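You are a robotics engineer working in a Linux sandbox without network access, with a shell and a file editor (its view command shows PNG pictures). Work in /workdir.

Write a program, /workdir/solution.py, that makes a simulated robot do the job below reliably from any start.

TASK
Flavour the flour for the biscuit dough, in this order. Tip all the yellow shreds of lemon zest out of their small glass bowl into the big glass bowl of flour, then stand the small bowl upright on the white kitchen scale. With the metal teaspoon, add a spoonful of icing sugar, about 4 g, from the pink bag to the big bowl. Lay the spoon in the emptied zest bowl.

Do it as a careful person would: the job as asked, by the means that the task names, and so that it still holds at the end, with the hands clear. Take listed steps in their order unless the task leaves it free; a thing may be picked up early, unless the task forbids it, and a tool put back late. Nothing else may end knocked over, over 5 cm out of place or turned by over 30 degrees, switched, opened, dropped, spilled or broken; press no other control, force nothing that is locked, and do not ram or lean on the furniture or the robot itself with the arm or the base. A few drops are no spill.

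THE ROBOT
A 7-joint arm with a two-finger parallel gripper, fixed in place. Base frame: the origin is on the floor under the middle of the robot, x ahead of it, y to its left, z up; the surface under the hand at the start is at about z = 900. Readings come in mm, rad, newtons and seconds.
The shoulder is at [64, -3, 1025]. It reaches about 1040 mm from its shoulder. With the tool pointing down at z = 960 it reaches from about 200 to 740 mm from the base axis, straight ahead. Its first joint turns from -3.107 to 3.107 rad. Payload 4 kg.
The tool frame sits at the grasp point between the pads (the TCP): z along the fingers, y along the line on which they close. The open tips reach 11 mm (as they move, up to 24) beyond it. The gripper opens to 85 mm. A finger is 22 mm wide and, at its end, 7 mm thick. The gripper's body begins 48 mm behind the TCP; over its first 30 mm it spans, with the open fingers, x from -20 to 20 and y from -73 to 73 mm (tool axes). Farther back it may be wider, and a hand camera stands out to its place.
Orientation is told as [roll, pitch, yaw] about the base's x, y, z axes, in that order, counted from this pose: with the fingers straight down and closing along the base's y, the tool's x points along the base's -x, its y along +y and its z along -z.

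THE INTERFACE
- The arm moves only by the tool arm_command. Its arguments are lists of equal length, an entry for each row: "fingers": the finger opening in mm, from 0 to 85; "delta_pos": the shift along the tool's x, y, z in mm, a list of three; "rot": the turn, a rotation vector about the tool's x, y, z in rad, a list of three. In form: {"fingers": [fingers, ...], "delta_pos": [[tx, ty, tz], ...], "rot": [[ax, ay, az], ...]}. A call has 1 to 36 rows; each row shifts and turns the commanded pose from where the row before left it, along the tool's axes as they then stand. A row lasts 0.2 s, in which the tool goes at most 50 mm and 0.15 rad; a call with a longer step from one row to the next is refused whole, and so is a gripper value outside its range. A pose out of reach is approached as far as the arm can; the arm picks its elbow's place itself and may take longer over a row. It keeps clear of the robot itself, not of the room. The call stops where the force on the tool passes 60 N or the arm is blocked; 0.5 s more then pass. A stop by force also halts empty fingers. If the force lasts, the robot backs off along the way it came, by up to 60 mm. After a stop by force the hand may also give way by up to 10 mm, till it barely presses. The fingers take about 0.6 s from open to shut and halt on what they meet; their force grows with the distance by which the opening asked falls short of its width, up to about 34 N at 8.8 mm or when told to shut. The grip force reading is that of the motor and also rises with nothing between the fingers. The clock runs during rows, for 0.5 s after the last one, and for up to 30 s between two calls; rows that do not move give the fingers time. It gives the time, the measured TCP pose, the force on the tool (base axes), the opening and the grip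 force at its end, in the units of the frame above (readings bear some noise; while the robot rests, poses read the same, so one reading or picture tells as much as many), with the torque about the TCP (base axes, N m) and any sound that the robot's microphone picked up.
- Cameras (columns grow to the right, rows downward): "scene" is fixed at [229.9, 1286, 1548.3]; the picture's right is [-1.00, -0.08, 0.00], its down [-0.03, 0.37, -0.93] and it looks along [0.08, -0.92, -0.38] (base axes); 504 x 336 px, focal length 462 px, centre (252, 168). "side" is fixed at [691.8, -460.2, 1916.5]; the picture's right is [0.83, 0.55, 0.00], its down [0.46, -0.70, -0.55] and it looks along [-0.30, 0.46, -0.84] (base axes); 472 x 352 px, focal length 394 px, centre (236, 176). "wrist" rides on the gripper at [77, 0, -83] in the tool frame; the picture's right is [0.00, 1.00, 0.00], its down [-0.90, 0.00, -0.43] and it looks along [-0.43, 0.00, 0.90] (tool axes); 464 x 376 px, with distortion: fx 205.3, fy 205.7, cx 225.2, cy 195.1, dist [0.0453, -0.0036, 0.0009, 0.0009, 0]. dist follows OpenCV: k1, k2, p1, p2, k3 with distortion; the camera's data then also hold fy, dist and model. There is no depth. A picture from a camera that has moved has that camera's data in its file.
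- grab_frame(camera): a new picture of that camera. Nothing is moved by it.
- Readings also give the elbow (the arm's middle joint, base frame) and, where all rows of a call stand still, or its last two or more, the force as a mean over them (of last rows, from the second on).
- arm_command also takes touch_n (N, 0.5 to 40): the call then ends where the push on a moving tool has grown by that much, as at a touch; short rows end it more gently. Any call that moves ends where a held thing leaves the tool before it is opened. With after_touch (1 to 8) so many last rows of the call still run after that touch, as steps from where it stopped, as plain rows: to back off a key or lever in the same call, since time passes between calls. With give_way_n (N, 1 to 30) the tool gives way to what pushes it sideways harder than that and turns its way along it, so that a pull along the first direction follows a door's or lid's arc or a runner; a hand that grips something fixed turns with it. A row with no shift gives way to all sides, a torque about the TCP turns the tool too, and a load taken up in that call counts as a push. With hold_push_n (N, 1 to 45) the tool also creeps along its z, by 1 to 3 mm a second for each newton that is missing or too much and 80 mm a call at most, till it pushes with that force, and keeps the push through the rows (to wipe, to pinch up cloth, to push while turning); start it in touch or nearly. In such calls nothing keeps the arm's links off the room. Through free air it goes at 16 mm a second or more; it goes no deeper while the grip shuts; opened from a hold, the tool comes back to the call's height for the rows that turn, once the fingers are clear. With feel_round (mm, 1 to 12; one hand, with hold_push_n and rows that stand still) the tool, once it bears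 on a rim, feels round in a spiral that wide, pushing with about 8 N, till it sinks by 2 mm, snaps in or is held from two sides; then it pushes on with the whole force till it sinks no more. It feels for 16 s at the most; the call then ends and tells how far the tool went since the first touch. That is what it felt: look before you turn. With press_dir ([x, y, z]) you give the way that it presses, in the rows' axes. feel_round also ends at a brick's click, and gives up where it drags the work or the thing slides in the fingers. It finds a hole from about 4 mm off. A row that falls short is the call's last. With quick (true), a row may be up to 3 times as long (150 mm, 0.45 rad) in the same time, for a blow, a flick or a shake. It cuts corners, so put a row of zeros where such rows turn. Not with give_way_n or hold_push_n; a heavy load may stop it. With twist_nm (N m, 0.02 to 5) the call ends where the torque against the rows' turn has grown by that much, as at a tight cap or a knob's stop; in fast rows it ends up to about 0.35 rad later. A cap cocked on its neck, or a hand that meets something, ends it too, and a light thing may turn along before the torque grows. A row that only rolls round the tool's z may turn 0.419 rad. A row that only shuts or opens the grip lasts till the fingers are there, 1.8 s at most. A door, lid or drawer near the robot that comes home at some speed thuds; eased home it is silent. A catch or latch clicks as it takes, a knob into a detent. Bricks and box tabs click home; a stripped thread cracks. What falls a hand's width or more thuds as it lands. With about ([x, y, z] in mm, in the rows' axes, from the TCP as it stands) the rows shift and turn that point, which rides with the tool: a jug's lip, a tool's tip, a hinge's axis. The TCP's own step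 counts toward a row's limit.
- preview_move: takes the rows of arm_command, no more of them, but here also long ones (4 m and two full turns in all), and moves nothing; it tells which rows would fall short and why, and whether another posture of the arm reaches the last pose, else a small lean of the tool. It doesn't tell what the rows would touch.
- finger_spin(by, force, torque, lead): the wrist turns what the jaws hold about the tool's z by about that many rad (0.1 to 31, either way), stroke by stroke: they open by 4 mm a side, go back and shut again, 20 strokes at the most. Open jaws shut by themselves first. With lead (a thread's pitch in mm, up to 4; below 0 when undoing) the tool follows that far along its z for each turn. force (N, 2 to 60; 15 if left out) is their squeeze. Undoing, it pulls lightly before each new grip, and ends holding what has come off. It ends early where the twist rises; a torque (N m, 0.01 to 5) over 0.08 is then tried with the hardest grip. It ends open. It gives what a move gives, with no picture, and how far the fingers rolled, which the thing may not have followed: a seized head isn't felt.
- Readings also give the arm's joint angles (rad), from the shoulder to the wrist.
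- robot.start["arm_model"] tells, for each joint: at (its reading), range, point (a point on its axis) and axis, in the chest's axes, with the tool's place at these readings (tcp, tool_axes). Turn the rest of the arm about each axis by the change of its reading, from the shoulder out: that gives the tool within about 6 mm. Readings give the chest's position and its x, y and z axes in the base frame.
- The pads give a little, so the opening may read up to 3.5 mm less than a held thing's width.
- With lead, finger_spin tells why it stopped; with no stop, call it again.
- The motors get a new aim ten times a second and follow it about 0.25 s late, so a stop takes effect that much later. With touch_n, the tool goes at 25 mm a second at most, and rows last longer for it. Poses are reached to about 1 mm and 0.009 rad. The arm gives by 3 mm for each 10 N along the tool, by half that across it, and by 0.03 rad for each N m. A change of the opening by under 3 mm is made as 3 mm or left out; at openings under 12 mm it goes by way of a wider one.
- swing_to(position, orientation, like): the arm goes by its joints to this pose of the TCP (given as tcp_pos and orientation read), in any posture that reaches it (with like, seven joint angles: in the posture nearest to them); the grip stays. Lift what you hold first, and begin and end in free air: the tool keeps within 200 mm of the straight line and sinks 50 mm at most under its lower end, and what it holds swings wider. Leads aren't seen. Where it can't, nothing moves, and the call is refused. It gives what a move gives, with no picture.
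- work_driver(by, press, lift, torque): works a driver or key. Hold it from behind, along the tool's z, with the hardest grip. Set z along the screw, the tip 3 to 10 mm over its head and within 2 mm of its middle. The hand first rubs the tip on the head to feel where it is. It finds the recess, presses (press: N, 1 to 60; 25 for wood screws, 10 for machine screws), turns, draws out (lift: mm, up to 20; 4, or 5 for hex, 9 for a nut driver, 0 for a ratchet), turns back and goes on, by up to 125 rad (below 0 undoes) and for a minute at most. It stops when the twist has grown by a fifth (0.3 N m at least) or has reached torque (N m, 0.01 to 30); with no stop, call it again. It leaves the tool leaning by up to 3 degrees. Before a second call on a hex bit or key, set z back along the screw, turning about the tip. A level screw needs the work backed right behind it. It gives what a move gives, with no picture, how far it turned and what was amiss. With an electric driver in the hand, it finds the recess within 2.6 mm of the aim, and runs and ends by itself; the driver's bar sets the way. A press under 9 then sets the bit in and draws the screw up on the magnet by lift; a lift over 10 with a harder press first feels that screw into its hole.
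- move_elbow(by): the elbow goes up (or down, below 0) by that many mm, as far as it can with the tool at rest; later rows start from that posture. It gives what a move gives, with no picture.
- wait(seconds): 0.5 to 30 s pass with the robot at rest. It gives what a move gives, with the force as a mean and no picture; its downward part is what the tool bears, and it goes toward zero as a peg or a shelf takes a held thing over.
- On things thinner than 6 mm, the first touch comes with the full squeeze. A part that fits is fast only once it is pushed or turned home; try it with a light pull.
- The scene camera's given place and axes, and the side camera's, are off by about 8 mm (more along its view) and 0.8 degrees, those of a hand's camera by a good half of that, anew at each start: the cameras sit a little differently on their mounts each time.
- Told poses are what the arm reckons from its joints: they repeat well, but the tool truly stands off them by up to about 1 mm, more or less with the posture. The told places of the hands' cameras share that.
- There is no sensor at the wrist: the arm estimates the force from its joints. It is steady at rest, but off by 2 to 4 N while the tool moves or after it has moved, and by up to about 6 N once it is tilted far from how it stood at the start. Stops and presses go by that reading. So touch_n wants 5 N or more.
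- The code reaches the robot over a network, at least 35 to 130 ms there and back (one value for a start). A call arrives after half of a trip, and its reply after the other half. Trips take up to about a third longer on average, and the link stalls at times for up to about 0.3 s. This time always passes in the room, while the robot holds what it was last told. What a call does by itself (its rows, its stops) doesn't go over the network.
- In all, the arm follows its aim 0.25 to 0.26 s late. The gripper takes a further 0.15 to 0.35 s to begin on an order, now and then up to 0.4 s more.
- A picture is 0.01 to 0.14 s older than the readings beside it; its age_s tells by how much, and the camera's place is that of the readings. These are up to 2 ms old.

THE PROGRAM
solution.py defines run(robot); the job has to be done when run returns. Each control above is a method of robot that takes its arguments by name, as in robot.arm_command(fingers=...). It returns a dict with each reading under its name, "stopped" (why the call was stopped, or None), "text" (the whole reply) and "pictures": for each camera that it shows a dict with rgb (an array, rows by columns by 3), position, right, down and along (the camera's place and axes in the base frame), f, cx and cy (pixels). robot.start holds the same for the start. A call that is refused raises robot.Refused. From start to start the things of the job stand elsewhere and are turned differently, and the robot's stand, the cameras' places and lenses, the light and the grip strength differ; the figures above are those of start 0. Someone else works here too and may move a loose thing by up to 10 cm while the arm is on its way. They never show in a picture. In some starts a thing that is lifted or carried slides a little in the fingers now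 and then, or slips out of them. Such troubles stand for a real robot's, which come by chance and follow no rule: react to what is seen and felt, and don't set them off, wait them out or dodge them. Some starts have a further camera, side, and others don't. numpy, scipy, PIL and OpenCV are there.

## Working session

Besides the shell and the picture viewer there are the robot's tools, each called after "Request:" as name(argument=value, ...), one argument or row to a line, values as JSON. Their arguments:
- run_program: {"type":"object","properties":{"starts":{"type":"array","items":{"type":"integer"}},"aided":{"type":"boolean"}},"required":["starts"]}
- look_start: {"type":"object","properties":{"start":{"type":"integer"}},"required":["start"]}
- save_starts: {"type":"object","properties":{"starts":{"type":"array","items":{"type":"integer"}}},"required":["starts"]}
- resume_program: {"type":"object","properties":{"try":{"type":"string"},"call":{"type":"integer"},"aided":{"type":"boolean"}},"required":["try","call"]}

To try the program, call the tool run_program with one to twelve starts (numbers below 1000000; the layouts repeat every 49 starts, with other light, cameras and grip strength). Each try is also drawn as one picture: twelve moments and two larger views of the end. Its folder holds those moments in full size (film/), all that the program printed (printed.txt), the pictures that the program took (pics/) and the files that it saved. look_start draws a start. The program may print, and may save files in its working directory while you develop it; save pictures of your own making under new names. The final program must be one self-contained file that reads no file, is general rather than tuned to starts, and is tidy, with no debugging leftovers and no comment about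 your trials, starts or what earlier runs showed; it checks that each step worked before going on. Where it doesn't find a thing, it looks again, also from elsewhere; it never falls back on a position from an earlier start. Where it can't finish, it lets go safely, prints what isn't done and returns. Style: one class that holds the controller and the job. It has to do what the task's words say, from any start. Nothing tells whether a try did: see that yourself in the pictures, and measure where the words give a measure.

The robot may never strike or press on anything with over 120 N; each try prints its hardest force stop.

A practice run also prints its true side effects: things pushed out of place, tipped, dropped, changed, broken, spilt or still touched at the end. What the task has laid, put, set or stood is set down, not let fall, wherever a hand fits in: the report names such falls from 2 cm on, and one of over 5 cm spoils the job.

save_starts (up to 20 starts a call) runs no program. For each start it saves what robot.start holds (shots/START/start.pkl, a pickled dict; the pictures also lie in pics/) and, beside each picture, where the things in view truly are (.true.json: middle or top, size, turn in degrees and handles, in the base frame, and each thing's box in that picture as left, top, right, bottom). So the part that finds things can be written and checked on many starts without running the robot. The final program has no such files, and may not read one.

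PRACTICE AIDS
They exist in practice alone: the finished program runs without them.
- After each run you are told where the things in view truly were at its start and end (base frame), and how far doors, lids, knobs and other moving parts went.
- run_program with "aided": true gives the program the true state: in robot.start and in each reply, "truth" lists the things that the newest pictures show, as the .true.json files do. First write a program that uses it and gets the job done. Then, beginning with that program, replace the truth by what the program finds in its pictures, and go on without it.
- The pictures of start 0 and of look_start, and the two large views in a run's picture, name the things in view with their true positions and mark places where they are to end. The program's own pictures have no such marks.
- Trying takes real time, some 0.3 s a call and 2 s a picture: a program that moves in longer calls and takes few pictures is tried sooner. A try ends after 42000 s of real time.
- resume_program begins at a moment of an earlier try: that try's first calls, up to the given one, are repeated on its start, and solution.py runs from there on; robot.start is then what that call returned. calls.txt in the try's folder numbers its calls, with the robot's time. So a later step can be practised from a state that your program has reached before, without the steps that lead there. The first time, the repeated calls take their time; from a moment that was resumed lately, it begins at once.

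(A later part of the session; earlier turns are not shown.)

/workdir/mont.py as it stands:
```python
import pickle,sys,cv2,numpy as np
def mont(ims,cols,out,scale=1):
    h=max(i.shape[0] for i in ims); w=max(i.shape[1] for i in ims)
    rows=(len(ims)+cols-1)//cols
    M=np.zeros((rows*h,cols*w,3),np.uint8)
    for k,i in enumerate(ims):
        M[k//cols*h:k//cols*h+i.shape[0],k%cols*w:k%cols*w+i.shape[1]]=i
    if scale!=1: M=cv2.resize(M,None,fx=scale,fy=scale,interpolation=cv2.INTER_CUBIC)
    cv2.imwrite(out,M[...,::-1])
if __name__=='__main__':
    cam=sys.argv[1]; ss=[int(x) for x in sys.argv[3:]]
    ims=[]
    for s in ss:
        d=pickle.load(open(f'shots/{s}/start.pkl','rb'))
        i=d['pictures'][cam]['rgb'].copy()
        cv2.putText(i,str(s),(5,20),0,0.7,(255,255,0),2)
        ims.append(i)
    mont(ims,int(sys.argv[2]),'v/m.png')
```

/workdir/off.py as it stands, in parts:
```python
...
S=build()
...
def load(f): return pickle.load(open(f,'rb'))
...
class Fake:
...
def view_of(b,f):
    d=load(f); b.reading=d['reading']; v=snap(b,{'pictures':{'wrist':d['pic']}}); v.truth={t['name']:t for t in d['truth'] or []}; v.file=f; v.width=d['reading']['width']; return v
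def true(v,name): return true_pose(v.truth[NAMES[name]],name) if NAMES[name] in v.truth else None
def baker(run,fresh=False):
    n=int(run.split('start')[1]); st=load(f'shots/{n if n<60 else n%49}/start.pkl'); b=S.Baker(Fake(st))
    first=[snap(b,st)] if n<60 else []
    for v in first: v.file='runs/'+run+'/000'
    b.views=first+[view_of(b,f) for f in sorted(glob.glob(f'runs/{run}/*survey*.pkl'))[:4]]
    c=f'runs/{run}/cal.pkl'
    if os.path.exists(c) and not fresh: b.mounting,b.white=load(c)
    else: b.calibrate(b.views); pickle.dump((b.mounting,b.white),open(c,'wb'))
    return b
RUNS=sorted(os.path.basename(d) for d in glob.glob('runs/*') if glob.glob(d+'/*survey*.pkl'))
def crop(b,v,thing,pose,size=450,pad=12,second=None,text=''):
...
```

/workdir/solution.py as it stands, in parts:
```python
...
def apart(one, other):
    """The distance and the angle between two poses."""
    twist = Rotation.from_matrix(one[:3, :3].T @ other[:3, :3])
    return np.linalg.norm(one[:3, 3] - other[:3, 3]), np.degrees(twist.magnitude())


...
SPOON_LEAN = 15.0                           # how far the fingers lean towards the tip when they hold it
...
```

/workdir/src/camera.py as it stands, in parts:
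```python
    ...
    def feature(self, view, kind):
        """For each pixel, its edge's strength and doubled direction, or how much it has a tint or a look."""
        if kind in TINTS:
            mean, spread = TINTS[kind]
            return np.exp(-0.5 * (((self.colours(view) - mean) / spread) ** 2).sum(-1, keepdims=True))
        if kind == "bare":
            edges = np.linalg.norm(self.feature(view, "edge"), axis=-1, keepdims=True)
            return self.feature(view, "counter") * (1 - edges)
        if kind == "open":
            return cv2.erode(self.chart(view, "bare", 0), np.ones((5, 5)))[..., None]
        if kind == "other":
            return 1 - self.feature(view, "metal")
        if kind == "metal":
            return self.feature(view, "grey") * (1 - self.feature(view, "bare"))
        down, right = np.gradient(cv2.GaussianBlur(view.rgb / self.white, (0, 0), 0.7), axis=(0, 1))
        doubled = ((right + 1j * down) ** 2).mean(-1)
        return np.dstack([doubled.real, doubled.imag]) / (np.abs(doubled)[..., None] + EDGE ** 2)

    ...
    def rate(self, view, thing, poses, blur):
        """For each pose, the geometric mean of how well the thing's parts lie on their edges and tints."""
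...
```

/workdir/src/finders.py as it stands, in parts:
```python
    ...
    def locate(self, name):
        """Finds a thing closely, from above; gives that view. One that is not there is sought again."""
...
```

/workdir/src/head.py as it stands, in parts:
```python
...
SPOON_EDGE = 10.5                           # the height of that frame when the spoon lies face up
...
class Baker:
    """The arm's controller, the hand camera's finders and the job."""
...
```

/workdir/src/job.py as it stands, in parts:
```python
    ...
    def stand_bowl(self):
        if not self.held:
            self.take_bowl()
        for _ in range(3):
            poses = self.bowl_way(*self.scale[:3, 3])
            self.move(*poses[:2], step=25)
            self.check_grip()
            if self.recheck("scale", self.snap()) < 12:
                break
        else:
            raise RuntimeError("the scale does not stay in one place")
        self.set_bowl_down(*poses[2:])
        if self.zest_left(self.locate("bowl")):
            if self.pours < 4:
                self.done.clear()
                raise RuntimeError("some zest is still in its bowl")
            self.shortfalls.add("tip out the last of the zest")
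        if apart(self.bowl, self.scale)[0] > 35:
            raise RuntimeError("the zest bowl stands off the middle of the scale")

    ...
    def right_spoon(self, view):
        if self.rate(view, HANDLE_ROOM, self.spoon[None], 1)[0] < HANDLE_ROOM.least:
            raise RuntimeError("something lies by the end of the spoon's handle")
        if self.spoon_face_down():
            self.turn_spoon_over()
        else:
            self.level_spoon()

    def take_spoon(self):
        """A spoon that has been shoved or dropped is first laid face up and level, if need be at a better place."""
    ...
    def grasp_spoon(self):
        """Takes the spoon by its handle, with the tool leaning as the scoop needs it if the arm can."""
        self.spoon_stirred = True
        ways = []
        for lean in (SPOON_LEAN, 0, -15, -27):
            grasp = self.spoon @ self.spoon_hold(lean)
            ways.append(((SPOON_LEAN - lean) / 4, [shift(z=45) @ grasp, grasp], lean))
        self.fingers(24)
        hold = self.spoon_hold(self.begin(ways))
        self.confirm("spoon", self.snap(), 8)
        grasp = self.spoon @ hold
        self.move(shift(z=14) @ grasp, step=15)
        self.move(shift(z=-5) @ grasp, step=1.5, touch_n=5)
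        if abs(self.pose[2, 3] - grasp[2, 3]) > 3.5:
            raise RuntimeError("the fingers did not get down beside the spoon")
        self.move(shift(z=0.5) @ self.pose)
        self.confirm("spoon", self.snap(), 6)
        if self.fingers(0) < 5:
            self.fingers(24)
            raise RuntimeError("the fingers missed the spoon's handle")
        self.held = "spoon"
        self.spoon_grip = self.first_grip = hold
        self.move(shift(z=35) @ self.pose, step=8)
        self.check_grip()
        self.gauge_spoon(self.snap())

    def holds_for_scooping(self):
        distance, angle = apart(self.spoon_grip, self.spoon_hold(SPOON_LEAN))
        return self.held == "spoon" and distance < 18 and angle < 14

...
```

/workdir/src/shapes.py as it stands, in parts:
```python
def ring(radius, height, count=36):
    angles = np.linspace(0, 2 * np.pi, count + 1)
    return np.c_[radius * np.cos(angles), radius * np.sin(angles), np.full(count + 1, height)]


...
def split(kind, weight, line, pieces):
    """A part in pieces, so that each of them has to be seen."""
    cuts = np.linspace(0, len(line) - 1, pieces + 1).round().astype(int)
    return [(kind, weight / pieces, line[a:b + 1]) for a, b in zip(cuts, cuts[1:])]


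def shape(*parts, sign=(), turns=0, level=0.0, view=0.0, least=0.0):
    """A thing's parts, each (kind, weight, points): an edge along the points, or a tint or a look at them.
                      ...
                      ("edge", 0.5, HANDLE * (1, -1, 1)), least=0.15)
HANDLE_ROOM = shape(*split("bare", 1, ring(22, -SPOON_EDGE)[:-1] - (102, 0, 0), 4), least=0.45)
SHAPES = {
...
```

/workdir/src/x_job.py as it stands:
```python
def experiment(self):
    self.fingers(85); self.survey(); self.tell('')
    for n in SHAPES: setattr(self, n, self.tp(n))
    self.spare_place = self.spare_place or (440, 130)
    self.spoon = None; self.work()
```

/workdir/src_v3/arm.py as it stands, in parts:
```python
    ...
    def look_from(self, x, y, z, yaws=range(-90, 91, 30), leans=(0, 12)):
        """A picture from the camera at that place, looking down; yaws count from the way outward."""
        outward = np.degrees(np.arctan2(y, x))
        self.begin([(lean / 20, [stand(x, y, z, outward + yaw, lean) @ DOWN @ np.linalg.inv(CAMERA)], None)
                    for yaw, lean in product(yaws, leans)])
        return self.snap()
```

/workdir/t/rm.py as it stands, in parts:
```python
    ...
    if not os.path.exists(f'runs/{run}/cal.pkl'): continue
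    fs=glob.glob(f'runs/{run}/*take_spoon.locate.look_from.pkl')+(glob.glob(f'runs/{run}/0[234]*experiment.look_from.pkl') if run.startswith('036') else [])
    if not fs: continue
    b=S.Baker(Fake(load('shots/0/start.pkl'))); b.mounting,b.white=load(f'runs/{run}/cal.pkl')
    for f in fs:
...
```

View /workdir/runs/038_start731/film.png

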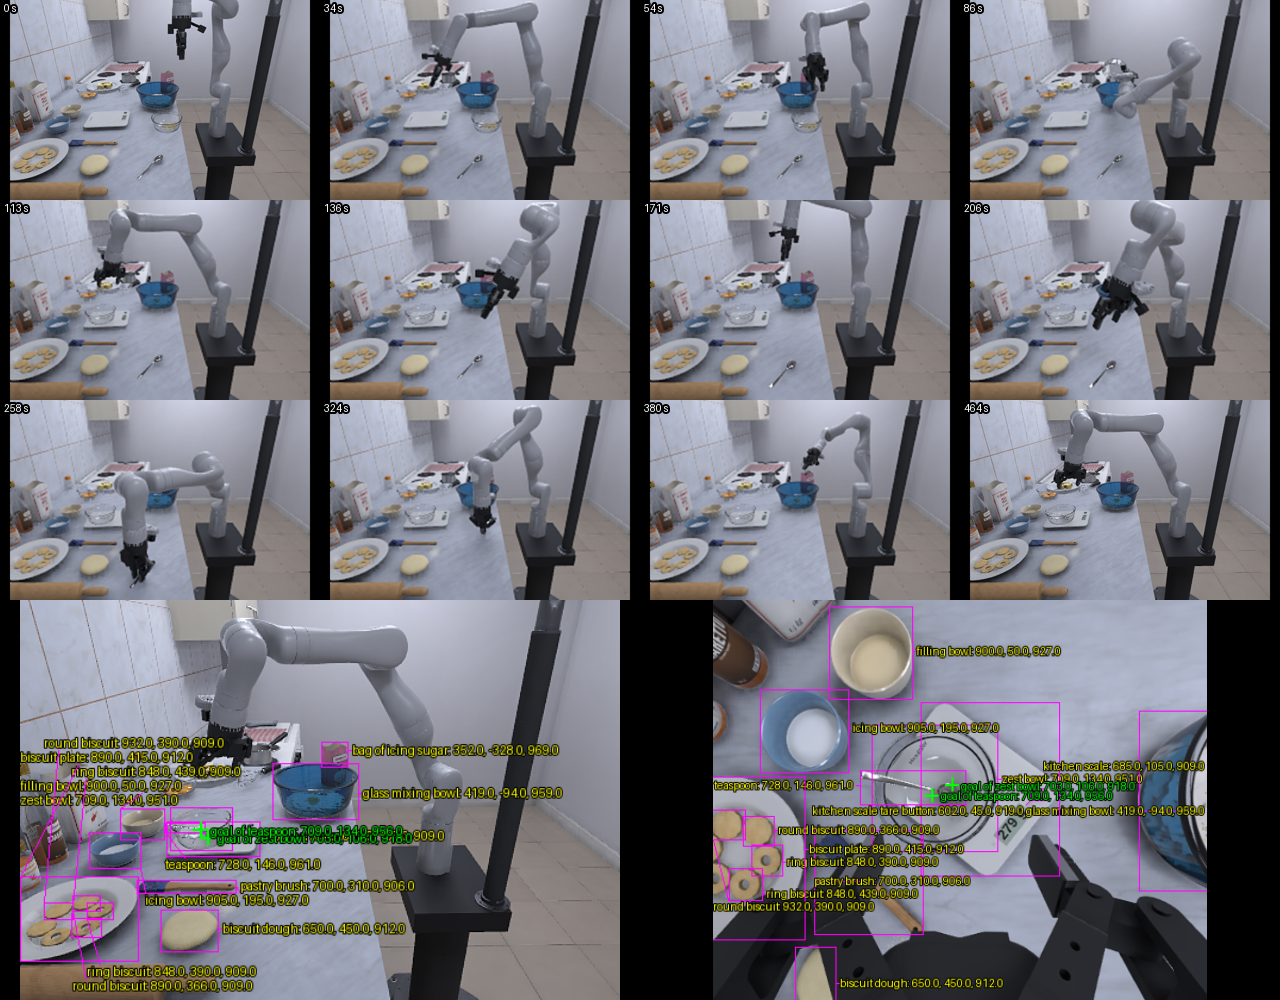

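```bash
cd /workdir && export OMP_NUM_THREADS=1 OPENBLAS_NUM_THREADS=1 && cat > t/lean.py <<'E'
import sys; sys.path.insert(0,'/workdir')
from off import *
from scipy.spatial.transform import Rotation as R
for f in sorted(glob.glob('runs/038_start731/*grasp_spoon.pkl')):
    d=load(f); o=d['reading']['orientation']; M=R.from_euler('xyz',o).as_matrix()@S.READ_ZERO
    print(os.path.basename(f), 'lean', np.degrees(np.arccos(-M[2,2])).round(1))
E
python t/lean.py
cat > t/rm2.py <<'E'
import sys; sys.path.insert(0,'/workdir')
from off import *
out=[]
for run in RUNS:
    if not os.path.exists(f'runs/{run}/cal.pkl'): continue
    fs=glob.glob(f'runs/{run}/*take_spoon.locate.look_from.pkl')+(glob.glob(f'runs/{run}/0[234]*experiment.look_from.pkl') if run.startswith('036') else [])
    if not fs: continue
    b=S.Baker(Fake(load('shots/0/start.pkl'))); b.mounting,b.white=load(f'runs/{run}/cal.pkl')
    for f in fs:
        v=view_of(b,f); p=true(v,'spoon')
        if p is not None:
            off=np.linalg.norm(v.told[:2,3]-p[:2,3])
            out.append((round(float(b.rate(v,S.HANDLE_ROOM,p[None],1)[0]),2),run,os.path.basename(f)[:3],round(off),crop(b,v,S.HANDLE_ROOM,p,size=240,pad=45)))
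out.sort(key=lambda o:o[0])
ims=[]
for o in out[:20]:
    print(o[:4]); im=o[4].copy(); cv2.putText(im,f'{o[1][4:]} {o[2]} {o[0]} o{o[3]}',(3,14),0,0.45,(255,255,0),1); ims.append(im)
sheet=np.vstack([np.hstack(ims[k:k+5]) for k in range(0,20,5)]); cv2.imwrite('v/rm.png',sheet[...,::-1])
E
python t/rm2.py
```

```text
072_add_sugar.take_spoon.grasp_spoon.pkl lean 0.1
076_add_sugar.take_spoon.grasp_spoon.pkl lean 0.1
079_add_sugar.take_spoon.grasp_spoon.pkl lean 0.2
125_add_sugar.take_spoon.grasp_spoon.pkl lean 0.2
129_add_sugar.take_spoon.grasp_spoon.pkl lean 0.2
132_add_sugar.take_spoon.grasp_spoon.pkl lean 0.2
171_add_sugar.take_spoon.grasp_spoon.pkl lean 15.2
175_add_sugar.take_spoon.grasp_spoon.pkl lean 15.0
178_add_sugar.take_spoon.grasp_spoon.pkl lean 15.0
(0.03, '018_start1', '066', 71)
(0.03, '027_start16', '119', 80)
(0.03, '036_start317', '043', 824)
(0.03, '036_start317', '035', 902)
(0.03, '036_start317', '039', 870)
(0.11, '028_start12', '188', 61)
(0.25, '028_start12', '362', 6)
(0.28, '038_start731', '166', 4)
(0.33, '036_start317', '030', 55)
(0.35, '028_start12', '192', 1)
(0.35, '036_start317', '048', 1)
(0.37, '024_start12', '245', 7)
(0.37, '036_start317', '026', 1)
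(0.37, '037_start317', '033', 17)
(0.4, '024_start12', '233', 8)
(0.42, '024_start0', '062', 3)
(0.47, '027_start17', '095', 8)
(0.47, '027_start18', '242', 10)
(0.51, '028_start12', '460', 1)
(0.51, '028_start25', '090', 0)
```

View /workdir/v/rm.png

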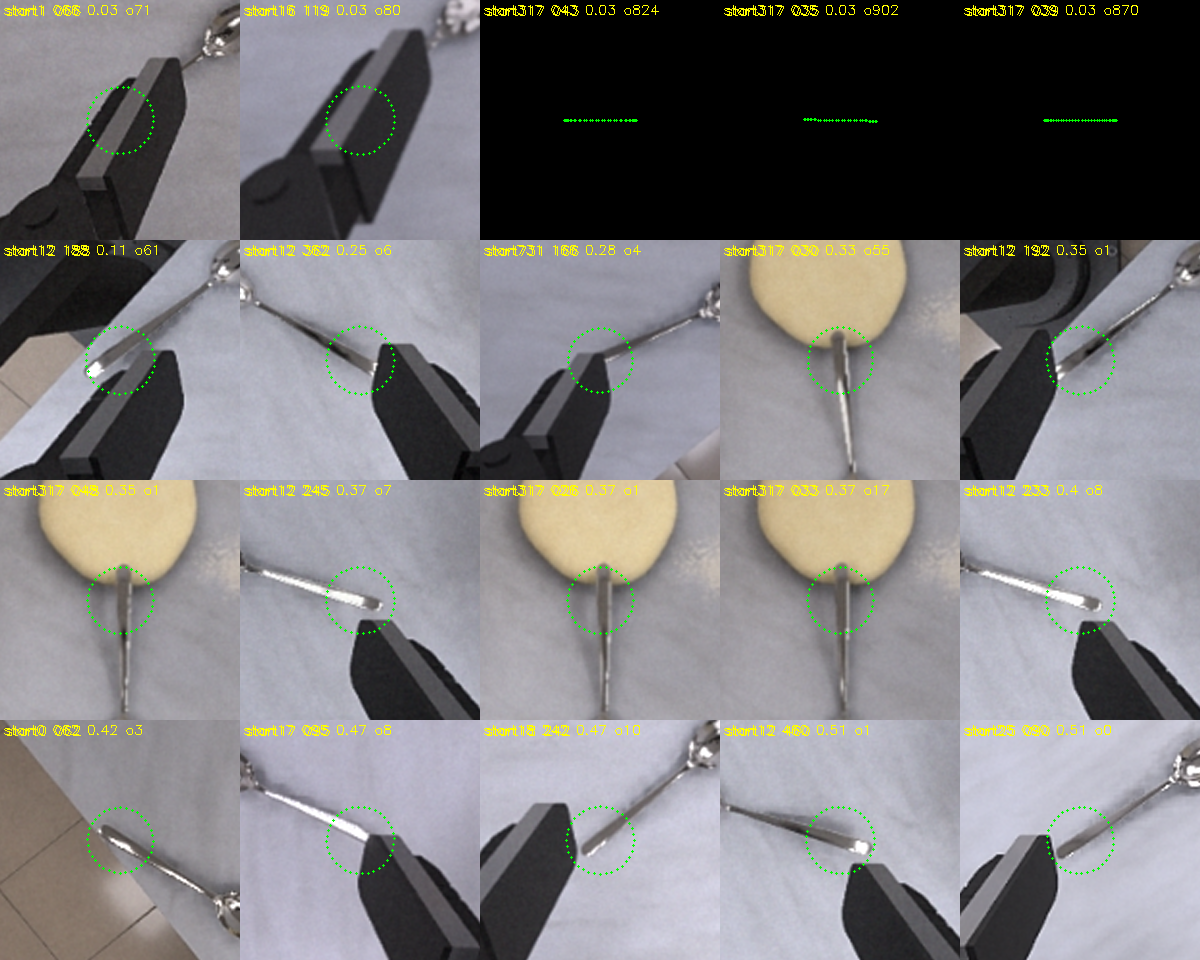

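```bash
cd /workdir && cp -r src src_v4 && python - <<'E'
import re
def sub(f,a,b):
    s=open(f).read(); assert s.count(a)==1,(f,a,s.count(a)); open(f,'w').write(s.replace(a,b))
sub('src/shapes.py','HANDLE_ROOM = shape(*split("bare", 1, ring(22, -SPOON_EDGE)[:-1] - (102, 0, 0), 4), least=0.45)','CLUTTER = shape(("foreign", 1, ring(22, -SPOON_EDGE) - (102, 0, 0)), least=0.2)    # round the end of the handle')
sub('src/camera.py','''        if kind == "open":''','''        if kind == "foreign":
            return self.feature(view, "counter") < 0.01
        if kind == "open":''')
sub('src/job.py','self.rate(view, HANDLE_ROOM, self.spoon[None], 1)[0] < HANDLE_ROOM.least','self.rate(view, CLUTTER, self.spoon[None], 1)[0] >= CLUTTER.least')
sub('src/job.py','distance < 18 and angle < 14','distance < 18 and angle < 12')
sub('src/aided.py','HANDLE_ROOM','CLUTTER')
E
sed -i 's/HANDLE_ROOM/CLUTTER/g; s/key=lambda o:o\[0\]/key=lambda o:-o[0]/' t/rm2.py; export OMP_NUM_THREADS=1 OPENBLAS_NUM_THREADS=1; python t/rm2.py; grep -h GAUGE runs/0[23]*/log.txt | grep -o "turn [0-9]*" | sort -k2 -n | uniq -c
```

```text
(0.36, '036_start317', '030', 55)
(0.34, '036_start317', '048', 1)
(0.31, '036_start317', '026', 1)
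(0.31, '037_start317', '033', 17)
(0.23, '024_start0', '062', 3)
(0.07, '028_start12', '362', 6)
(0.07, '037_start317', '057', 2)
(0.06, '028_start12', '290', 1)
(0.06, '028_start12', '170', 2)
(0.06, '028_start12', '204', 2)
(0.06, '028_start12', '278', 4)
(0.05, '028_start12', '502', 3)
(0.05, '028_start12', '192', 1)
(0.05, '028_start12', '248', 1)
(0.05, '028_start12', '332', 1)
(0.05, '028_start12', '448', 5)
(0.05, '028_start12', '374', 1)
(0.04, '027_start18', '254', 6)
(0.04, '028_start12', '405', 3)
(0.03, '018_start1', '066', 71)
     19 turn 0
     63 turn 1
     31 turn 2
     16 turn 3
     12 turn 4
      6 turn 5
      6 turn 6
      6 turn 7
      8 turn 8
      3 turn 9
      2 turn 10
      4 turn 11
      3 turn 12
      1 turn 14
      1 turn 15
      1 turn 18
      1 turn 20
```

```bash
cd /workdir && python - <<'E'
def sub(f,a,b):
    s=open(f).read(); assert s.count(a)==1,(f,a,s.count(a)); open(f,'w').write(s.replace(a,b))
sub('src/shapes.py','least=0.2)    # round','least=0.15)    # round')
sub('src/job.py','distance < 18 and angle < 12','distance < 18 and angle < 14')
sub('src/job.py','(SPOON_LEAN, 0, -15, -27)','(SPOON_LEAN, -4, -15, -27)')
sub('src/job.py','apart(self.bowl, self.scale)[0] > 35','apart(self.bowl, self.scale)[0] > 25')
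E
python mk.py && python -c "import ast;ast.parse(open('solution.py').read())" && awk 'length>120' solution.py; grep -n "truth\|pickle\|open(" solution.py; wc -l solution.py; (python -m pyflakes solution.py || true); cat t/feas.py | head -50; cat chk.py
```

```text
1001 solution.py
import sys; sys.path.insert(0,'/workdir')
from off import *
from multiprocessing import Pool
class Stop(Exception): pass
def one(k):
    r=np.random.default_rng(k); n=k%49
    st=load(f'shots/{n}/start.pkl'); b=S.Baker(Fake(st))
    import json
    tr={}
    for f in glob.glob(f'shots/{n}/pics/*.true.json'):
        j=json.load(open(f)); j=j if isinstance(j,list) else j.get('things',j)
        for t in j: tr[t['name']]=t
    for nm in S.SHAPES: setattr(b,nm,true_pose(tr[NAMES[nm]],nm) if NAMES[nm] in tr else None)
    if any(getattr(b,nm) is None for nm in S.SHAPES): return None
    b.spare_place=tuple(b.bowl[:2,3]); b.bowl=S.shift(*b.scale[:3,3])
    c=(b.spoon@S.shift(-47))[:2,3]+r.uniform(-70,70,2)
    if np.hypot(*(c-b.big[:2,3]))<215: return None
    b.spoon=S.stand(*c,900+S.SPOON_EDGE,r.uniform(-180,180))@S.shift(47)
    b.fingers=lambda w: None; b.locate=lambda n: None
    def begin(ways,but=None):
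        poses,ch,_=b.plan(ways,True,but); raise Stop([i for i,w in enumerate(ways) if w[1] is poses][0])
    b.begin=begin; out=[]
    for fn in (b.spoon_face_down,b.turn_spoon_over,b.level_spoon,b.take_spoon):
        try: fn()
        except Stop as e: out.append(e.args[0])
        except RuntimeError: out.append(None)
    return k,c.round(),round(S.heading_of(b.spoon)),out
if __name__=='__main__':
    R=[x for x in Pool(2).map(one,range(300)) if x]
    print(len(R),[sum(r[3][i] is None for r in R) for i in range(4)])
    for r in R:
        if None in r[3]: print(r)
"""chk.py PREFIX: per try, loaded spoon over the big bowl, after tipping, and the zest bowl at the end"""
import sys,glob,cv2,numpy as np
rows=[]
for d in sorted(sum((glob.glob(f'runs/{p}*') for p in sys.argv[1:]),[])):
    f=sorted(glob.glob(d+'/pics/*_wrist.png'))
    a,b,c=(cv2.imread(f[k]) for k in (-4,-3,-1))
    r=np.hstack([a[60:260,135:315],b[60:260,135:315],c[95:295,125:325]])
    cv2.putText(r,d.split('start')[1],(3,16),0,0.55,(0,255,255),2); rows.append(r)
if len(rows)%2: rows.append(rows[0]*0)
cv2.imwrite('v/chk.png',np.vstack([np.hstack(rows[k:k+2]) for k in range(0,len(rows),2)]))
python3.13: No module named pyflakes
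```

Request:
run_program(
  starts=[980,1030,1082,1132,1182,1232,1282,1332,1382,1432,1482,1532],
)

```text
start 980: the program ran to its end; ended at 234 s after 104 calls; force stops 0; side effects: none; picture: runs/039_start980/film.png
truly, at the start (base frame, mm): zest bowl middle [390.0, 130.0, 933.0], turned -90.0 degrees; glass mixing bowl middle [480.0, -130.0, 959.0], turned -90.0 degrees; kitchen scale pan top [653.0, 106.0, 918.0], turned -87.0 degrees; teaspoon middle [278.0, 414.0, 907.0], turned -70.0 degrees; bag of icing sugar middle [327.0, -351.0, 969.0], turned -96.0 degrees
truly, at the end (base frame, mm): zest bowl middle [655.0, 108.0, 951.0], turned -147.0 degrees; glass mixing bowl middle [480.0, -130.0, 959.0], turned -90.0 degrees; kitchen scale pan top [653.0, 106.0, 918.0], turned -87.0 degrees; teaspoon middle [668.0, 99.0, 959.0], turned 149.0 degrees; bag of icing sugar middle [327.0, -351.0, 969.0], turned -96.0 degrees; kitchen scale middle [635.0, 105.0, 909.0], turned -87.0 degrees; kitchen scale tare button middle [552.0, 45.0, 919.0], slid to -0.0 (shut 0.0, open 2.0); filling bowl middle [850.0, 50.0, 927.0], turned -90.0 degrees; icing bowl middle [855.0, 195.0, 927.0], turned -90.0 degrees; pastry brush middle [650.0, 310.0, 906.0], turned -2.0 degrees; lid middle [1030.0, 185.0, 1145.0], turned -80.0 degrees; open bag of flour middle [1025.0, 50.0, 994.0], turned -96.0 degrees; round biscuit middle [840.0, 366.0, 909.0], turned -90.0 degrees; ring biscuit middle [798.0, 390.0, 909.0], turned -5.0 degrees; amaretto bottle middle [1030.0, 185.0, 1026.0], turned -80.0 degrees; egg yolk middle [834.0, -236.0, 912.0]
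truly, parts that move: kitchen scale tare button slides from 0 (shut) to 2 (open) mm: -0 at the start, -0 to -0 on the way, -0 at the end; top baking unit drawer slides from 0 (shut) to 475 (open) mm: 0 at the start, 0 to 0 on the way, 0 at the end; right baking cupboard door turns from 0 (shut) to 108 (open) degrees: 0 at the start, 0 to 0 on the way, 0 at the end; cooker front left knob turns from 180 (shut) to 0 (open) degrees: 180 at the start, 180 to 180 on the way, 180 at the end
Done.

start 1030: the program ran to its end; ended at 208 s after 103 calls; force stops 0; side effects: none; picture: runs/039_start1030/film.png
truly, at the start (base frame, mm): zest bowl middle [440.0, 130.0, 933.0], turned -90.0 degrees; glass mixing bowl middle [530.0, -130.0, 959.0], turned -90.0 degrees; kitchen scale pan top [703.0, 106.0, 918.0], turned -87.0 degrees; teaspoon middle [434.0, 360.0, 907.0], turned -109.0 degrees; bag of icing sugar middle [455.0, -329.0, 969.0], turned -28.0 degrees; kitchen scale tare button middle [602.0, 45.0, 919.0], slid to -0.0 (shut 0.0, open 2.0)
truly, at the end (base frame, mm): zest bowl middle [705.0, 106.0, 951.0], turned -148.0 degrees; glass mixing bowl middle [530.0, -130.0, 959.0], turned -90.0 degrees; kitchen scale pan top [703.0, 106.0, 918.0], turned -87.0 degrees; teaspoon middle [715.0, 120.0, 959.0], turned -134.0 degrees; bag of icing sugar middle [455.0, -329.0, 969.0], turned -28.0 degrees; kitchen scale middle [685.0, 105.0, 909.0], turned -87.0 degrees; kitchen scale tare button middle [602.0, 45.0, 919.0], slid to -0.0 (shut 0.0, open 2.0); pastry brush middle [700.0, 310.0, 906.0], turned -2.0 degrees; filling bowl middle [900.0, 50.0, 927.0], turned -90.0 degrees; icing bowl middle [905.0, 195.0, 927.0], turned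 -90.0 degrees; biscuit dough middle [650.0, 450.0, 912.0]; ring biscuit middle [848.0, 390.0, 909.0], turned -5.0 degrees; round biscuit middle [890.0, 366.0, 909.0], turned -90.0 degrees; ring biscuit middle [848.0, 439.0, 909.0], turned -22.0 degrees; biscuit plate middle [890.0, 415.0, 912.0], turned -90.0 degrees; lid middle [1080.0, 185.0, 1145.0], turned -80.0 degrees
truly, parts that move: kitchen scale tare button slides from 0 (shut) to 2 (open) mm: -0 at the start, -0 to -0 on the way, -0 at the end; cooker front left knob turns from 180 (shut) to 0 (open) degrees: 180 at the start, 180 to 180 on the way, 180 at the end
Done.

start 1082: the program ran to its end; ended at 213 s after 103 calls; force stops 0; side effects: none; picture: runs/039_start1082/film.png
truly, at the start (base frame, mm): zest bowl middle [490.0, 130.0, 933.0], turned -90.0 degrees; glass mixing bowl middle [580.0, -130.0, 959.0], turned -90.0 degrees; kitchen scale pan top [753.0, 106.0, 918.0], turned -87.0 degrees; teaspoon middle [457.0, 255.0, 907.0], turned -165.0 degrees; bag of icing sugar middle [500.0, -352.0, 969.0], turned -44.0 degrees; kitchen scale tare button middle [652.0, 45.0, 919.0], slid to -0.0 (shut 0.0, open 2.0)
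truly, at the end (base frame, mm): zest bowl middle [752.0, 107.0, 951.0], turned -102.0 degrees; glass mixing bowl middle [580.0, -130.0, 959.0], turned -90.0 degrees; kitchen scale pan top [753.0, 106.0, 918.0], turned -87.0 degrees; teaspoon middle [764.0, 96.0, 959.0], turned 135.0 degrees; bag of icing sugar middle [500.0, -352.0, 969.0], turned -44.0 degrees; kitchen scale tare button middle [652.0, 45.0, 919.0], slid to -0.0 (shut 0.0, open 2.0); kitchen scale middle [735.0, 105.0, 909.0], turned -87.0 degrees; pastry brush middle [750.0, 310.0, 906.0], turned -2.0 degrees; filling bowl middle [950.0, 50.0, 927.0], turned -90.0 degrees; icing bowl middle [955.0, 195.0, 927.0], turned -90.0 degrees; biscuit dough middle [700.0, 450.0, 912.0]
truly, parts that move: kitchen scale tare button slides from 0 (shut) to 2 (open) mm: -0 at the start, -0 to -0 on the way, -0 at the end; top baking unit drawer slides from 0 (shut) to 475 (open) mm: 0 at the start, 0 to 0 on the way, 0 at the end; right baking cupboard door turns from 0 (shut) to 108 (open) degrees: 0 at the start, 0 to 0 on the way, 0 at the end; cooker front left knob turns from 180 (shut) to 0 (open) degrees: 180 at the start, 180 to 180 on the way, 180 at the end
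Done.

start 1132: the program ran to its end; ended at 240 s after 115 calls; force stops 0; side effects: none; picture: runs/039_start1132/film.png
truly, at the start (base frame, mm): zest bowl middle [364.0, 97.0, 933.0], turned -85.0 degrees; glass mixing bowl middle [530.0, -130.0, 959.0], turned -90.0 degrees; kitchen scale pan top [703.0, 106.0, 918.0], turned -87.0 degrees; teaspoon middle [468.0, 357.0, 907.0], turned 119.0 degrees; bag of icing sugar middle [396.0, -325.0, 969.0], turned -82.0 degrees
truly, at the end (base frame, mm): zest bowl middle [711.0, 116.0, 951.0], turned -127.0 degrees; glass mixing bowl middle [530.0, -130.0, 959.0], turned -90.0 degrees; kitchen scale pan top [703.0, 106.0, 918.0], turned -87.0 degrees; teaspoon middle [728.0, 127.0, 960.0], turned -150.0 degrees; bag of icing sugar middle [396.0, -325.0, 969.0], turned -82.0 degrees; kitchen scale middle [685.0, 105.0, 909.0], turned -87.0 degrees; kitchen scale tare button middle [602.0, 45.0, 919.0], slid to -0.0 (shut 0.0, open 2.0); pastry brush middle [700.0, 310.0, 906.0], turned -2.0 degrees; icing bowl middle [905.0, 195.0, 927.0], turned -90.0 degrees; filling bowl middle [900.0, 50.0, 927.0], turned -90.0 degrees; biscuit dough middle [650.0, 450.0, 912.0]; ring biscuit middle [848.0, 390.0, 909.0], turned -5.0 degrees; round biscuit middle [890.0, 366.0, 909.0], turned -90.0 degrees; ring biscuit middle [848.0, 439.0, 909.0], turned -22.0 degrees; biscuit plate middle [890.0, 415.0, 912.0], turned -90.0 degrees; lid middle [1080.0, 185.0, 1145.0], turned -80.0 degrees
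truly, parts that move: kitchen scale tare button slides from 0 (shut) to 2 (open) mm: -0 at the start, -0 to -0 on the way, -0 at the end; top baking unit drawer slides from 0 (shut) to 475 (open) mm: 0 at the start, 0 to 0 on the way, 0 at the end; right baking cupboard door turns from 0 (shut) to 108 (open) degrees: 0 at the start, 0 to 0 on the way, 0 at the end; cooker front left knob turns from 180 (shut) to 0 (open) degrees: 180 at the start, 180 to 180 on the way, 180 at the end
Done.

start 1182: the program ran to its end; ended at 215 s after 104 calls; force stops 0; side effects: none; picture: runs/039_start1182/film.png
truly, at the start (base frame, mm): zest bowl middle [394.0, 86.0, 933.0], turned -133.0 degrees; glass mixing bowl middle [530.0, -180.0, 959.0], turned -90.0 degrees; kitchen scale pan top [703.0, 56.0, 918.0], turned -87.0 degrees; teaspoon middle [418.0, 377.0, 907.0], turned -53.0 degrees; bag of icing sugar middle [382.0, -398.0, 969.0], turned -150.0 degrees; kitchen scale tare button middle [602.0, -5.0, 919.0], slid to -0.0 (shut 0.0, open 2.0)
truly, at the end (base frame, mm): zest bowl middle [712.0, 62.0, 951.0], turned 172.0 degrees; glass mixing bowl middle [530.0, -180.0, 959.0], turned -90.0 degrees; kitchen scale pan top [703.0, 56.0, 918.0], turned -87.0 degrees; teaspoon middle [728.0, 76.0, 960.0], turned -134.0 degrees; bag of icing sugar middle [382.0, -398.0, 969.0], turned -150.0 degrees; kitchen scale middle [685.0, 55.0, 909.0], turned -87.0 degrees; kitchen scale tare button middle [602.0, -5.0, 919.0], slid to -0.0 (shut 0.0, open 2.0); pastry brush middle [700.0, 260.0, 906.0], turned -2.0 degrees; icing bowl middle [905.0, 145.0, 927.0], turned -90.0 degrees; filling bowl middle [900.0, 0.0, 927.0], turned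 -90.0 degrees; biscuit dough middle [650.0, 400.0, 912.0]; ring biscuit middle [848.0, 340.0, 909.0], turned -5.0 degrees; round biscuit middle [890.0, 316.0, 909.0], turned -90.0 degrees; ring biscuit middle [848.0, 389.0, 909.0], turned -22.0 degrees; biscuit plate middle [890.0, 365.0, 912.0], turned -90.0 degrees; round biscuit middle [932.0, 340.0, 909.0], turned -74.0 degrees
truly, parts that move: kitchen scale tare button slides from 0 (shut) to 2 (open) mm: -0 at the start, -0 to -0 on the way, -0 at the end; cooker front left knob turns from 180 (shut) to 0 (open) degrees: 180 at the start, 180 to 180 on the way, 180 at the end
Done.

start 1232: the program ran to its end; ended at 359 s after 180 calls; force stops 0; side effects: none; picture: runs/039_start1232/film.png
truly, at the start (base frame, mm): zest bowl middle [488.0, 226.0, 933.0], turned -39.0 degrees; glass mixing bowl middle [580.0, -130.0, 959.0], turned -90.0 degrees; kitchen scale pan top [753.0, 106.0, 918.0], turned -87.0 degrees; teaspoon middle [487.0, 472.0, 907.0], turned -118.0 degrees; bag of icing sugar middle [404.0, -352.0, 969.0], turned 146.0 degrees
truly, at the end (base frame, mm): zest bowl middle [768.0, 116.0, 951.0], turned -73.0 degrees; glass mixing bowl middle [580.0, -130.0, 959.0], turned -90.0 degrees; kitchen scale pan top [753.0, 106.0, 918.0], turned -87.0 degrees; teaspoon middle [771.0, 133.0, 959.0], turned -90.0 degrees; bag of icing sugar middle [404.0, -352.0, 969.0], turned 146.0 degrees; kitchen scale tare button middle [652.0, 45.0, 919.0], slid to -0.0 (shut 0.0, open 2.0); kitchen scale middle [735.0, 105.0, 909.0], turned -87.0 degrees; pastry brush middle [750.0, 310.0, 906.0], turned -2.0 degrees; filling bowl middle [950.0, 50.0, 927.0],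 turned -90.0 degrees; icing bowl middle [955.0, 195.0, 927.0], turned -90.0 degrees; biscuit dough middle [700.0, 450.0, 912.0]; ring biscuit middle [898.0, 390.0, 909.0], turned -5.0 degrees; round biscuit middle [940.0, 366.0, 909.0], turned -90.0 degrees; ring biscuit middle [898.0, 439.0, 909.0], turned -22.0 degrees
truly, parts that move: kitchen scale tare button slides from 0 (shut) to 2 (open) mm: -0 at the start, -0 to -0 on the way, -0 at the end; top baking unit drawer slides from 0 (shut) to 475 (open) mm: 0 at the start, 0 to 0 on the way, 0 at the end; right baking cupboard door turns from 0 (shut) to 108 (open) degrees: 0 at the start, 0 to 0 on the way, 0 at the end; cooker front left knob turns from 180 (shut) to 0 (open) degrees: 180 at the start, 180 to 180 on the way, 180 at the end
Setback: the spoon has moved
Done.

start 1282: the program ran to its end; ended at 262 s after 130 calls; force stops 0; side effects: none; picture: runs/039_start1282/film.png
truly, at the start (base frame, mm): zest bowl middle [433.0, 209.0, 933.0], turned -142.0 degrees; glass mixing bowl middle [580.0, -180.0, 959.0], turned -90.0 degrees; kitchen scale pan top [753.0, 56.0, 918.0], turned -87.0 degrees; teaspoon middle [459.0, 410.0, 907.0], turned -109.0 degrees; bag of icing sugar middle [483.0, -374.0, 969.0], turned 83.0 degrees
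truly, at the end (base frame, mm): zest bowl middle [755.0, 55.0, 951.0], turned 168.0 degrees; glass mixing bowl middle [580.0, -180.0, 959.0], turned -90.0 degrees; kitchen scale pan top [753.0, 56.0, 918.0], turned -87.0 degrees; teaspoon middle [774.0, 50.0, 960.0], turned 165.0 degrees; bag of icing sugar middle [483.0, -374.0, 969.0], turned 83.0 degrees; kitchen scale tare button middle [652.0, -5.0, 919.0], slid to -0.0 (shut 0.0, open 2.0); kitchen scale middle [735.0, 55.0, 909.0], turned -87.0 degrees; pastry brush middle [750.0, 260.0, 906.0], turned -2.0 degrees; filling bowl middle [950.0, 0.0, 927.0], turned -90.0 degrees; icing bowl middle [955.0, 145.0, 927.0], turned -90.0 degrees; biscuit dough middle [700.0, 400.0, 912.0]; ring biscuit middle [898.0, 340.0, 909.0], turned -5.0 degrees
truly, parts that move: kitchen scale tare button slides from 0 (shut) to 2 (open) mm: -0 at the start, -0 to -0 on the way, -0 at the end; top baking unit drawer slides from 0 (shut) to 475 (open) mm: 0 at the start, 0 to 0 on the way, 0 at the end; cooker front left knob turns from 180 (shut) to 0 (open) degrees: 180 at the start, 180 to 180 on the way, 180 at the end
Setback: the zest bowl stands off the middle of the scale
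Done.

start 1332: the program ran to its end; ended at 252 s after 113 calls; force stops 0; side effects: none; picture: runs/039_start1332/film.png
truly, at the start (base frame, mm): zest bowl middle [335.0, 331.0, 933.0], turned 5.0 degrees; glass mixing bowl middle [480.0, -130.0, 959.0], turned -90.0 degrees; kitchen scale pan top [653.0, 106.0, 918.0], turned -87.0 degrees; teaspoon middle [308.0, 505.0, 907.0], turned -139.0 degrees; bag of icing sugar middle [287.0, -325.0, 969.0], turned -71.0 degrees; kitchen scale tare button middle [552.0, 46.0, 919.0], slid to -0.0 (shut 0.0, open 2.0)
truly, at the end (base frame, mm): zest bowl middle [655.0, 106.0, 951.0], turned -98.0 degrees; glass mixing bowl middle [480.0, -130.0, 959.0], turned -90.0 degrees; kitchen scale pan top [653.0, 106.0, 918.0], turned -87.0 degrees; teaspoon middle [670.0, 99.0, 959.0], turned 151.0 degrees; bag of icing sugar middle [287.0, -325.0, 969.0], turned -71.0 degrees; kitchen scale middle [635.0, 105.0, 909.0], turned -87.0 degrees; kitchen scale tare button middle [552.0, 46.0, 919.0], slid to -0.0 (shut 0.0, open 2.0); filling bowl middle [850.0, 50.0, 927.0], turned -90.0 degrees; icing bowl middle [855.0, 195.0, 927.0], turned -90.0 degrees; pastry brush middle [650.0, 310.0, 906.0], turned -2.0 degrees; lid middle [1030.0, 185.0, 1145.0], turned -80.0 degrees; open bag of flour middle [1025.0, 50.0, 994.0], turned -96.0 degrees; round biscuit middle [840.0, 366.0, 909.0], turned -90.0 degrees; ring biscuit middle [798.0, 390.0, 909.0], turned -5.0 degrees; amaretto bottle middle [1030.0, 185.0, 1026.0], turned -80.0 degrees; biscuit dough middle [600.0, 450.0, 912.0]
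truly, parts that move: kitchen scale tare button slides from 0 (shut) to 2 (open) mm: -0 at the start, -0 to -0 on the way, -0 at the end; top baking unit drawer slides from 0 (shut) to 475 (open) mm: 0 at the start, 0 to 0 on the way, 0 at the end; cooker front left knob turns from 180 (shut) to 0 (open) degrees: 180 at the start, 180 to 180 on the way, 180 at the end
Done.

start 1382: the program ran to its end; ended at 231 s after 109 calls; force stops 0; side effects: none; picture: runs/039_start1382/film.png
truly, at the start (base frame, mm): zest bowl middle [405.0, 106.0, 933.0], turned 87.0 degrees; glass mixing bowl middle [480.0, -130.0, 959.0], turned -90.0 degrees; kitchen scale pan top [653.0, 106.0, 918.0], turned -87.0 degrees; teaspoon middle [454.0, 457.0, 907.0], turned -7.0 degrees; bag of icing sugar middle [309.0, -350.0, 969.0], turned -50.0 degrees; kitchen scale tare button middle [552.0, 46.0, 919.0], slid to -0.0 (shut 0.0, open 2.0)
truly, at the end (base frame, mm): zest bowl middle [665.0, 104.0, 951.0], turned 16.0 degrees; glass mixing bowl middle [480.0, -130.0, 959.0], turned -90.0 degrees; kitchen scale pan top [653.0, 106.0, 918.0], turned -87.0 degrees; teaspoon middle [678.0, 113.0, 959.0], turned -150.0 degrees; bag of icing sugar middle [309.0, -350.0, 969.0], turned -50.0 degrees; kitchen scale middle [635.0, 105.0, 909.0], turned -87.0 degrees; kitchen scale tare button middle [552.0, 46.0, 919.0], slid to -0.0 (shut 0.0, open 2.0); pastry brush middle [650.0, 310.0, 906.0], turned -2.0 degrees; filling bowl middle [850.0, 50.0, 927.0], turned -90.0 degrees; icing bowl middle [855.0, 195.0, 927.0], turned -90.0 degrees; ring biscuit middle [798.0, 390.0, 909.0], turned -5.0 degrees; round biscuit middle [840.0, 366.0, 909.0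], turned -90.0 degrees; biscuit dough middle [600.0, 450.0, 912.0]; lid middle [1030.0, 185.0, 1145.0], turned -80.0 degrees; ring biscuit middle [798.0, 440.0, 909.0], turned -22.0 degrees; biscuit plate middle [840.0, 415.0, 912.0], turned -90.0 degrees
truly, parts that move: kitchen scale tare button slides from 0 (shut) to 2 (open) mm: -0 at the start, -0 to -0 on the way, -0 at the end; top baking unit drawer slides from 0 (shut) to 475 (open) mm: 0 at the start, 0 to 0 on the way, 0 at the end; cooker front left knob turns from 180 (shut) to 0 (open) degrees: 180 at the start, 180 to 180 on the way, 180 at the end
Done.

start 1432: the program ran to its end; ended at 225 s after 103 calls; force stops 0; side effects: none; picture: runs/039_start1432/film.png
truly, at the start (base frame, mm): zest bowl middle [393.0, 128.0, 933.0], turned -134.0 degrees; glass mixing bowl middle [530.0, -180.0, 959.0], turned -90.0 degrees; kitchen scale pan top [703.0, 56.0, 918.0], turned -87.0 degrees; teaspoon middle [430.0, 313.0, 907.0], turned 134.0 degrees; bag of icing sugar middle [420.0, -388.0, 969.0], turned 156.0 degrees; kitchen scale tare button middle [602.0, -4.0, 919.0], slid to -0.0 (shut 0.0, open 2.0)
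truly, at the end (base frame, mm): zest bowl middle [713.0, 65.0, 951.0], turned 166.0 degrees; glass mixing bowl middle [530.0, -180.0, 959.0], turned -90.0 degrees; kitchen scale pan top [703.0, 56.0, 918.0], turned -87.0 degrees; teaspoon middle [731.0, 75.0, 960.0], turned -150.0 degrees; bag of icing sugar middle [420.0, -388.0, 969.0], turned 156.0 degrees; kitchen scale middle [685.0, 55.0, 909.0], turned -87.0 degrees; kitchen scale tare button middle [602.0, -4.0, 919.0], slid to -0.0 (shut 0.0, open 2.0); pastry brush middle [700.0, 260.0, 906.0], turned -2.0 degrees; icing bowl middle [905.0, 145.0, 927.0], turned -90.0 degrees; filling bowl middle [900.0, 0.0, 927.0], turned -90.0 degrees; biscuit dough middle [650.0, 400.0, 912.0]; ring biscuit middle [848.0, 340.0, 909.0], turned -5.0 degrees; round biscuit middle [890.0, 316.0, 909.0], turned -90.0 degrees; ring biscuit middle [848.0, 390.0, 909.0], turned -22.0 degrees; biscuit plate middle [890.0, 365.0, 912.0], turned -90.0 degrees; lid middle [1080.0, 135.0, 1145.0], turned -80.0 degrees
truly, parts that move: kitchen scale tare button slides from 0 (shut) to 2 (open) mm: -0 at the start, -0 to -0 on the way, -0 at the end; top baking unit drawer slides from 0 (shut) to 475 (open) mm: 0 at the start, 0 to 0 on the way, 0 at the end; right baking cupboard door turns from 0 (shut) to 108 (open) degrees: 0 at the start, 0 to 0 on the way, 0 at the end; cooker front left knob turns from 180 (shut) to 0 (open) degrees: 180 at the start, 180 to 180 on the way, 180 at the end
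Done.

start 1482: the program ran to its end; ended at 286 s after 149 calls; force stops 0; side effects: none; picture: runs/039_start1482/film.png
truly, at the start (base frame, mm): zest bowl middle [440.0, 80.0, 933.0], turned -90.0 degrees; glass mixing bowl middle [530.0, -180.0, 959.0], turned -90.0 degrees; kitchen scale pan top [703.0, 56.0, 918.0], turned -87.0 degrees; teaspoon middle [401.0, 391.0, 907.0], turned 86.0 degrees; bag of icing sugar middle [470.0, -410.0, 969.0], turned -90.0 degrees
truly, at the end (base frame, mm): zest bowl middle [718.0, 73.0, 951.0], turned -123.0 degrees; glass mixing bowl middle [530.0, -180.0, 959.0], turned -90.0 degrees; kitchen scale pan top [703.0, 56.0, 918.0], turned -87.0 degrees; teaspoon middle [734.0, 62.0, 960.0], turned 150.0 degrees; bag of icing sugar middle [470.0, -410.0, 969.0], turned -90.0 degrees; kitchen scale middle [685.0, 55.0, 909.0], turned -87.0 degrees; kitchen scale tare button middle [602.0, -5.0, 919.0], slid to -0.0 (shut 0.0, open 2.0); filling bowl middle [900.0, 0.0, 927.0], turned -90.0 degrees; pastry brush middle [700.0, 260.0, 906.0], turned -2.0 degrees; icing bowl middle [905.0, 145.0, 927.0], turned -90.0 degrees; ring biscuit middle [848.0, 340.0, 909.0], turned -5.0 degrees; round biscuit middle [890.0, 316.0, 909.0], turned -90.0 degrees; biscuit dough middle [650.0, 400.0, 912.0]; lid middle [1080.0, 135.0, 1145.0], turned -80.0 degrees; open bag of flour middle [1075.0, 0.0, 994.0], turned -96.0 degrees; egg yolk middle [884.0, -286.0, 912.0]
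truly, parts that move: kitchen scale tare button slides from 0 (shut) to 2 (open) mm: -0 at the start, -0 to -0 on the way, -0 at the end; top baking unit drawer slides from 0 (shut) to 475 (open) mm: 0 at the start, 0 to 0 on the way, 0 at the end; right baking cupboard door turns from 0 (shut) to 108 (open) degrees: 0 at the start, 0 to 0 on the way, 0 at the end; second baking unit drawer slides from 0 (shut) to 475 (open) mm: 0 at the start, 0 to 0 on the way, 0 at the end; cooker front left knob turns from 180 (shut) to 0 (open) degrees: 180 at the start, 180 to 180 on the way, 180 at the end; cooker back left knob turns from 180 (shut) to 0 (open) degrees: 180 at the start, 180 to 180 on the way, 180 at the end
Setback: the arm has no way to do that
Done.

start 1532: the program ran to its end; ended at 284 s after 140 calls; force stops 0; side effects: none; picture: runs/039_start1532/film.png
truly, at the start (base frame, mm): zest bowl middle [399.0, 180.0, 933.0], turned -137.0 degrees; glass mixing bowl middle [480.0, -130.0, 959.0], turned -90.0 degrees; kitchen scale pan top [653.0, 106.0, 918.0], turned -87.0 degrees; teaspoon middle [456.0, 368.0, 907.0], turned 116.0 degrees; bag of icing sugar middle [404.0, -341.0, 969.0], turned -130.0 degrees
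truly, at the end (base frame, mm): zest bowl middle [656.0, 107.0, 951.0], turned 150.0 degrees; glass mixing bowl middle [480.0, -130.0, 959.0], turned -90.0 degrees; kitchen scale pan top [653.0, 106.0, 918.0], turned -87.0 degrees; teaspoon middle [663.0, 121.0, 959.0], turned -120.0 degrees; bag of icing sugar middle [404.0, -341.0, 969.0], turned -130.0 degrees; kitchen scale middle [635.0, 105.0, 909.0], turned -87.0 degrees; kitchen scale tare button middle [552.0, 45.0, 919.0], slid to -0.0 (shut 0.0, open 2.0); pastry brush middle [650.0, 310.0, 906.0], turned -2.0 degrees; icing bowl middle [855.0, 195.0, 927.0], turned -90.0 degrees; filling bowl middle [850.0, 50.0, 927.0], turned -90.0 degrees; ring biscuit middle [798.0, 390.0, 909.0], turned -5.0 degrees; round biscuit middle [840.0, 366.0, 909.0], turned -90.0 degrees; biscuit dough middle [600.0, 450.0, 912.0]; lid middle [1030.0, 185.0, 1145.0], turned -80.0 degrees; ring biscuit middle [798.0, 439.0, 909.0], turned -22.0 degrees; biscuit plate middle [840.0, 415.0, 912.0], turned -90.0 degrees
truly, parts that move: kitchen scale tare button slides from 0 (shut) to 2 (open) mm: -0 at the start, -0 to -0 on the way, -0 at the end; top baking unit drawer slides from 0 (shut) to 475 (open) mm: 0 at the start, 0 to 0 on the way, 0 at the end; cooker front left knob turns from 180 (shut) to 0 (open) degrees: 180 at the start, 180 to 180 on the way, 180 at the end; second baking unit drawer slides from 0 (shut) to 475 (open) mm: 0 at the start, 0 to 0 on the way, 0 at the end
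Setback: the spoon has moved
Done.
```

```bash
cd /workdir && python chk.py 039_
```

```text
(no output)
```

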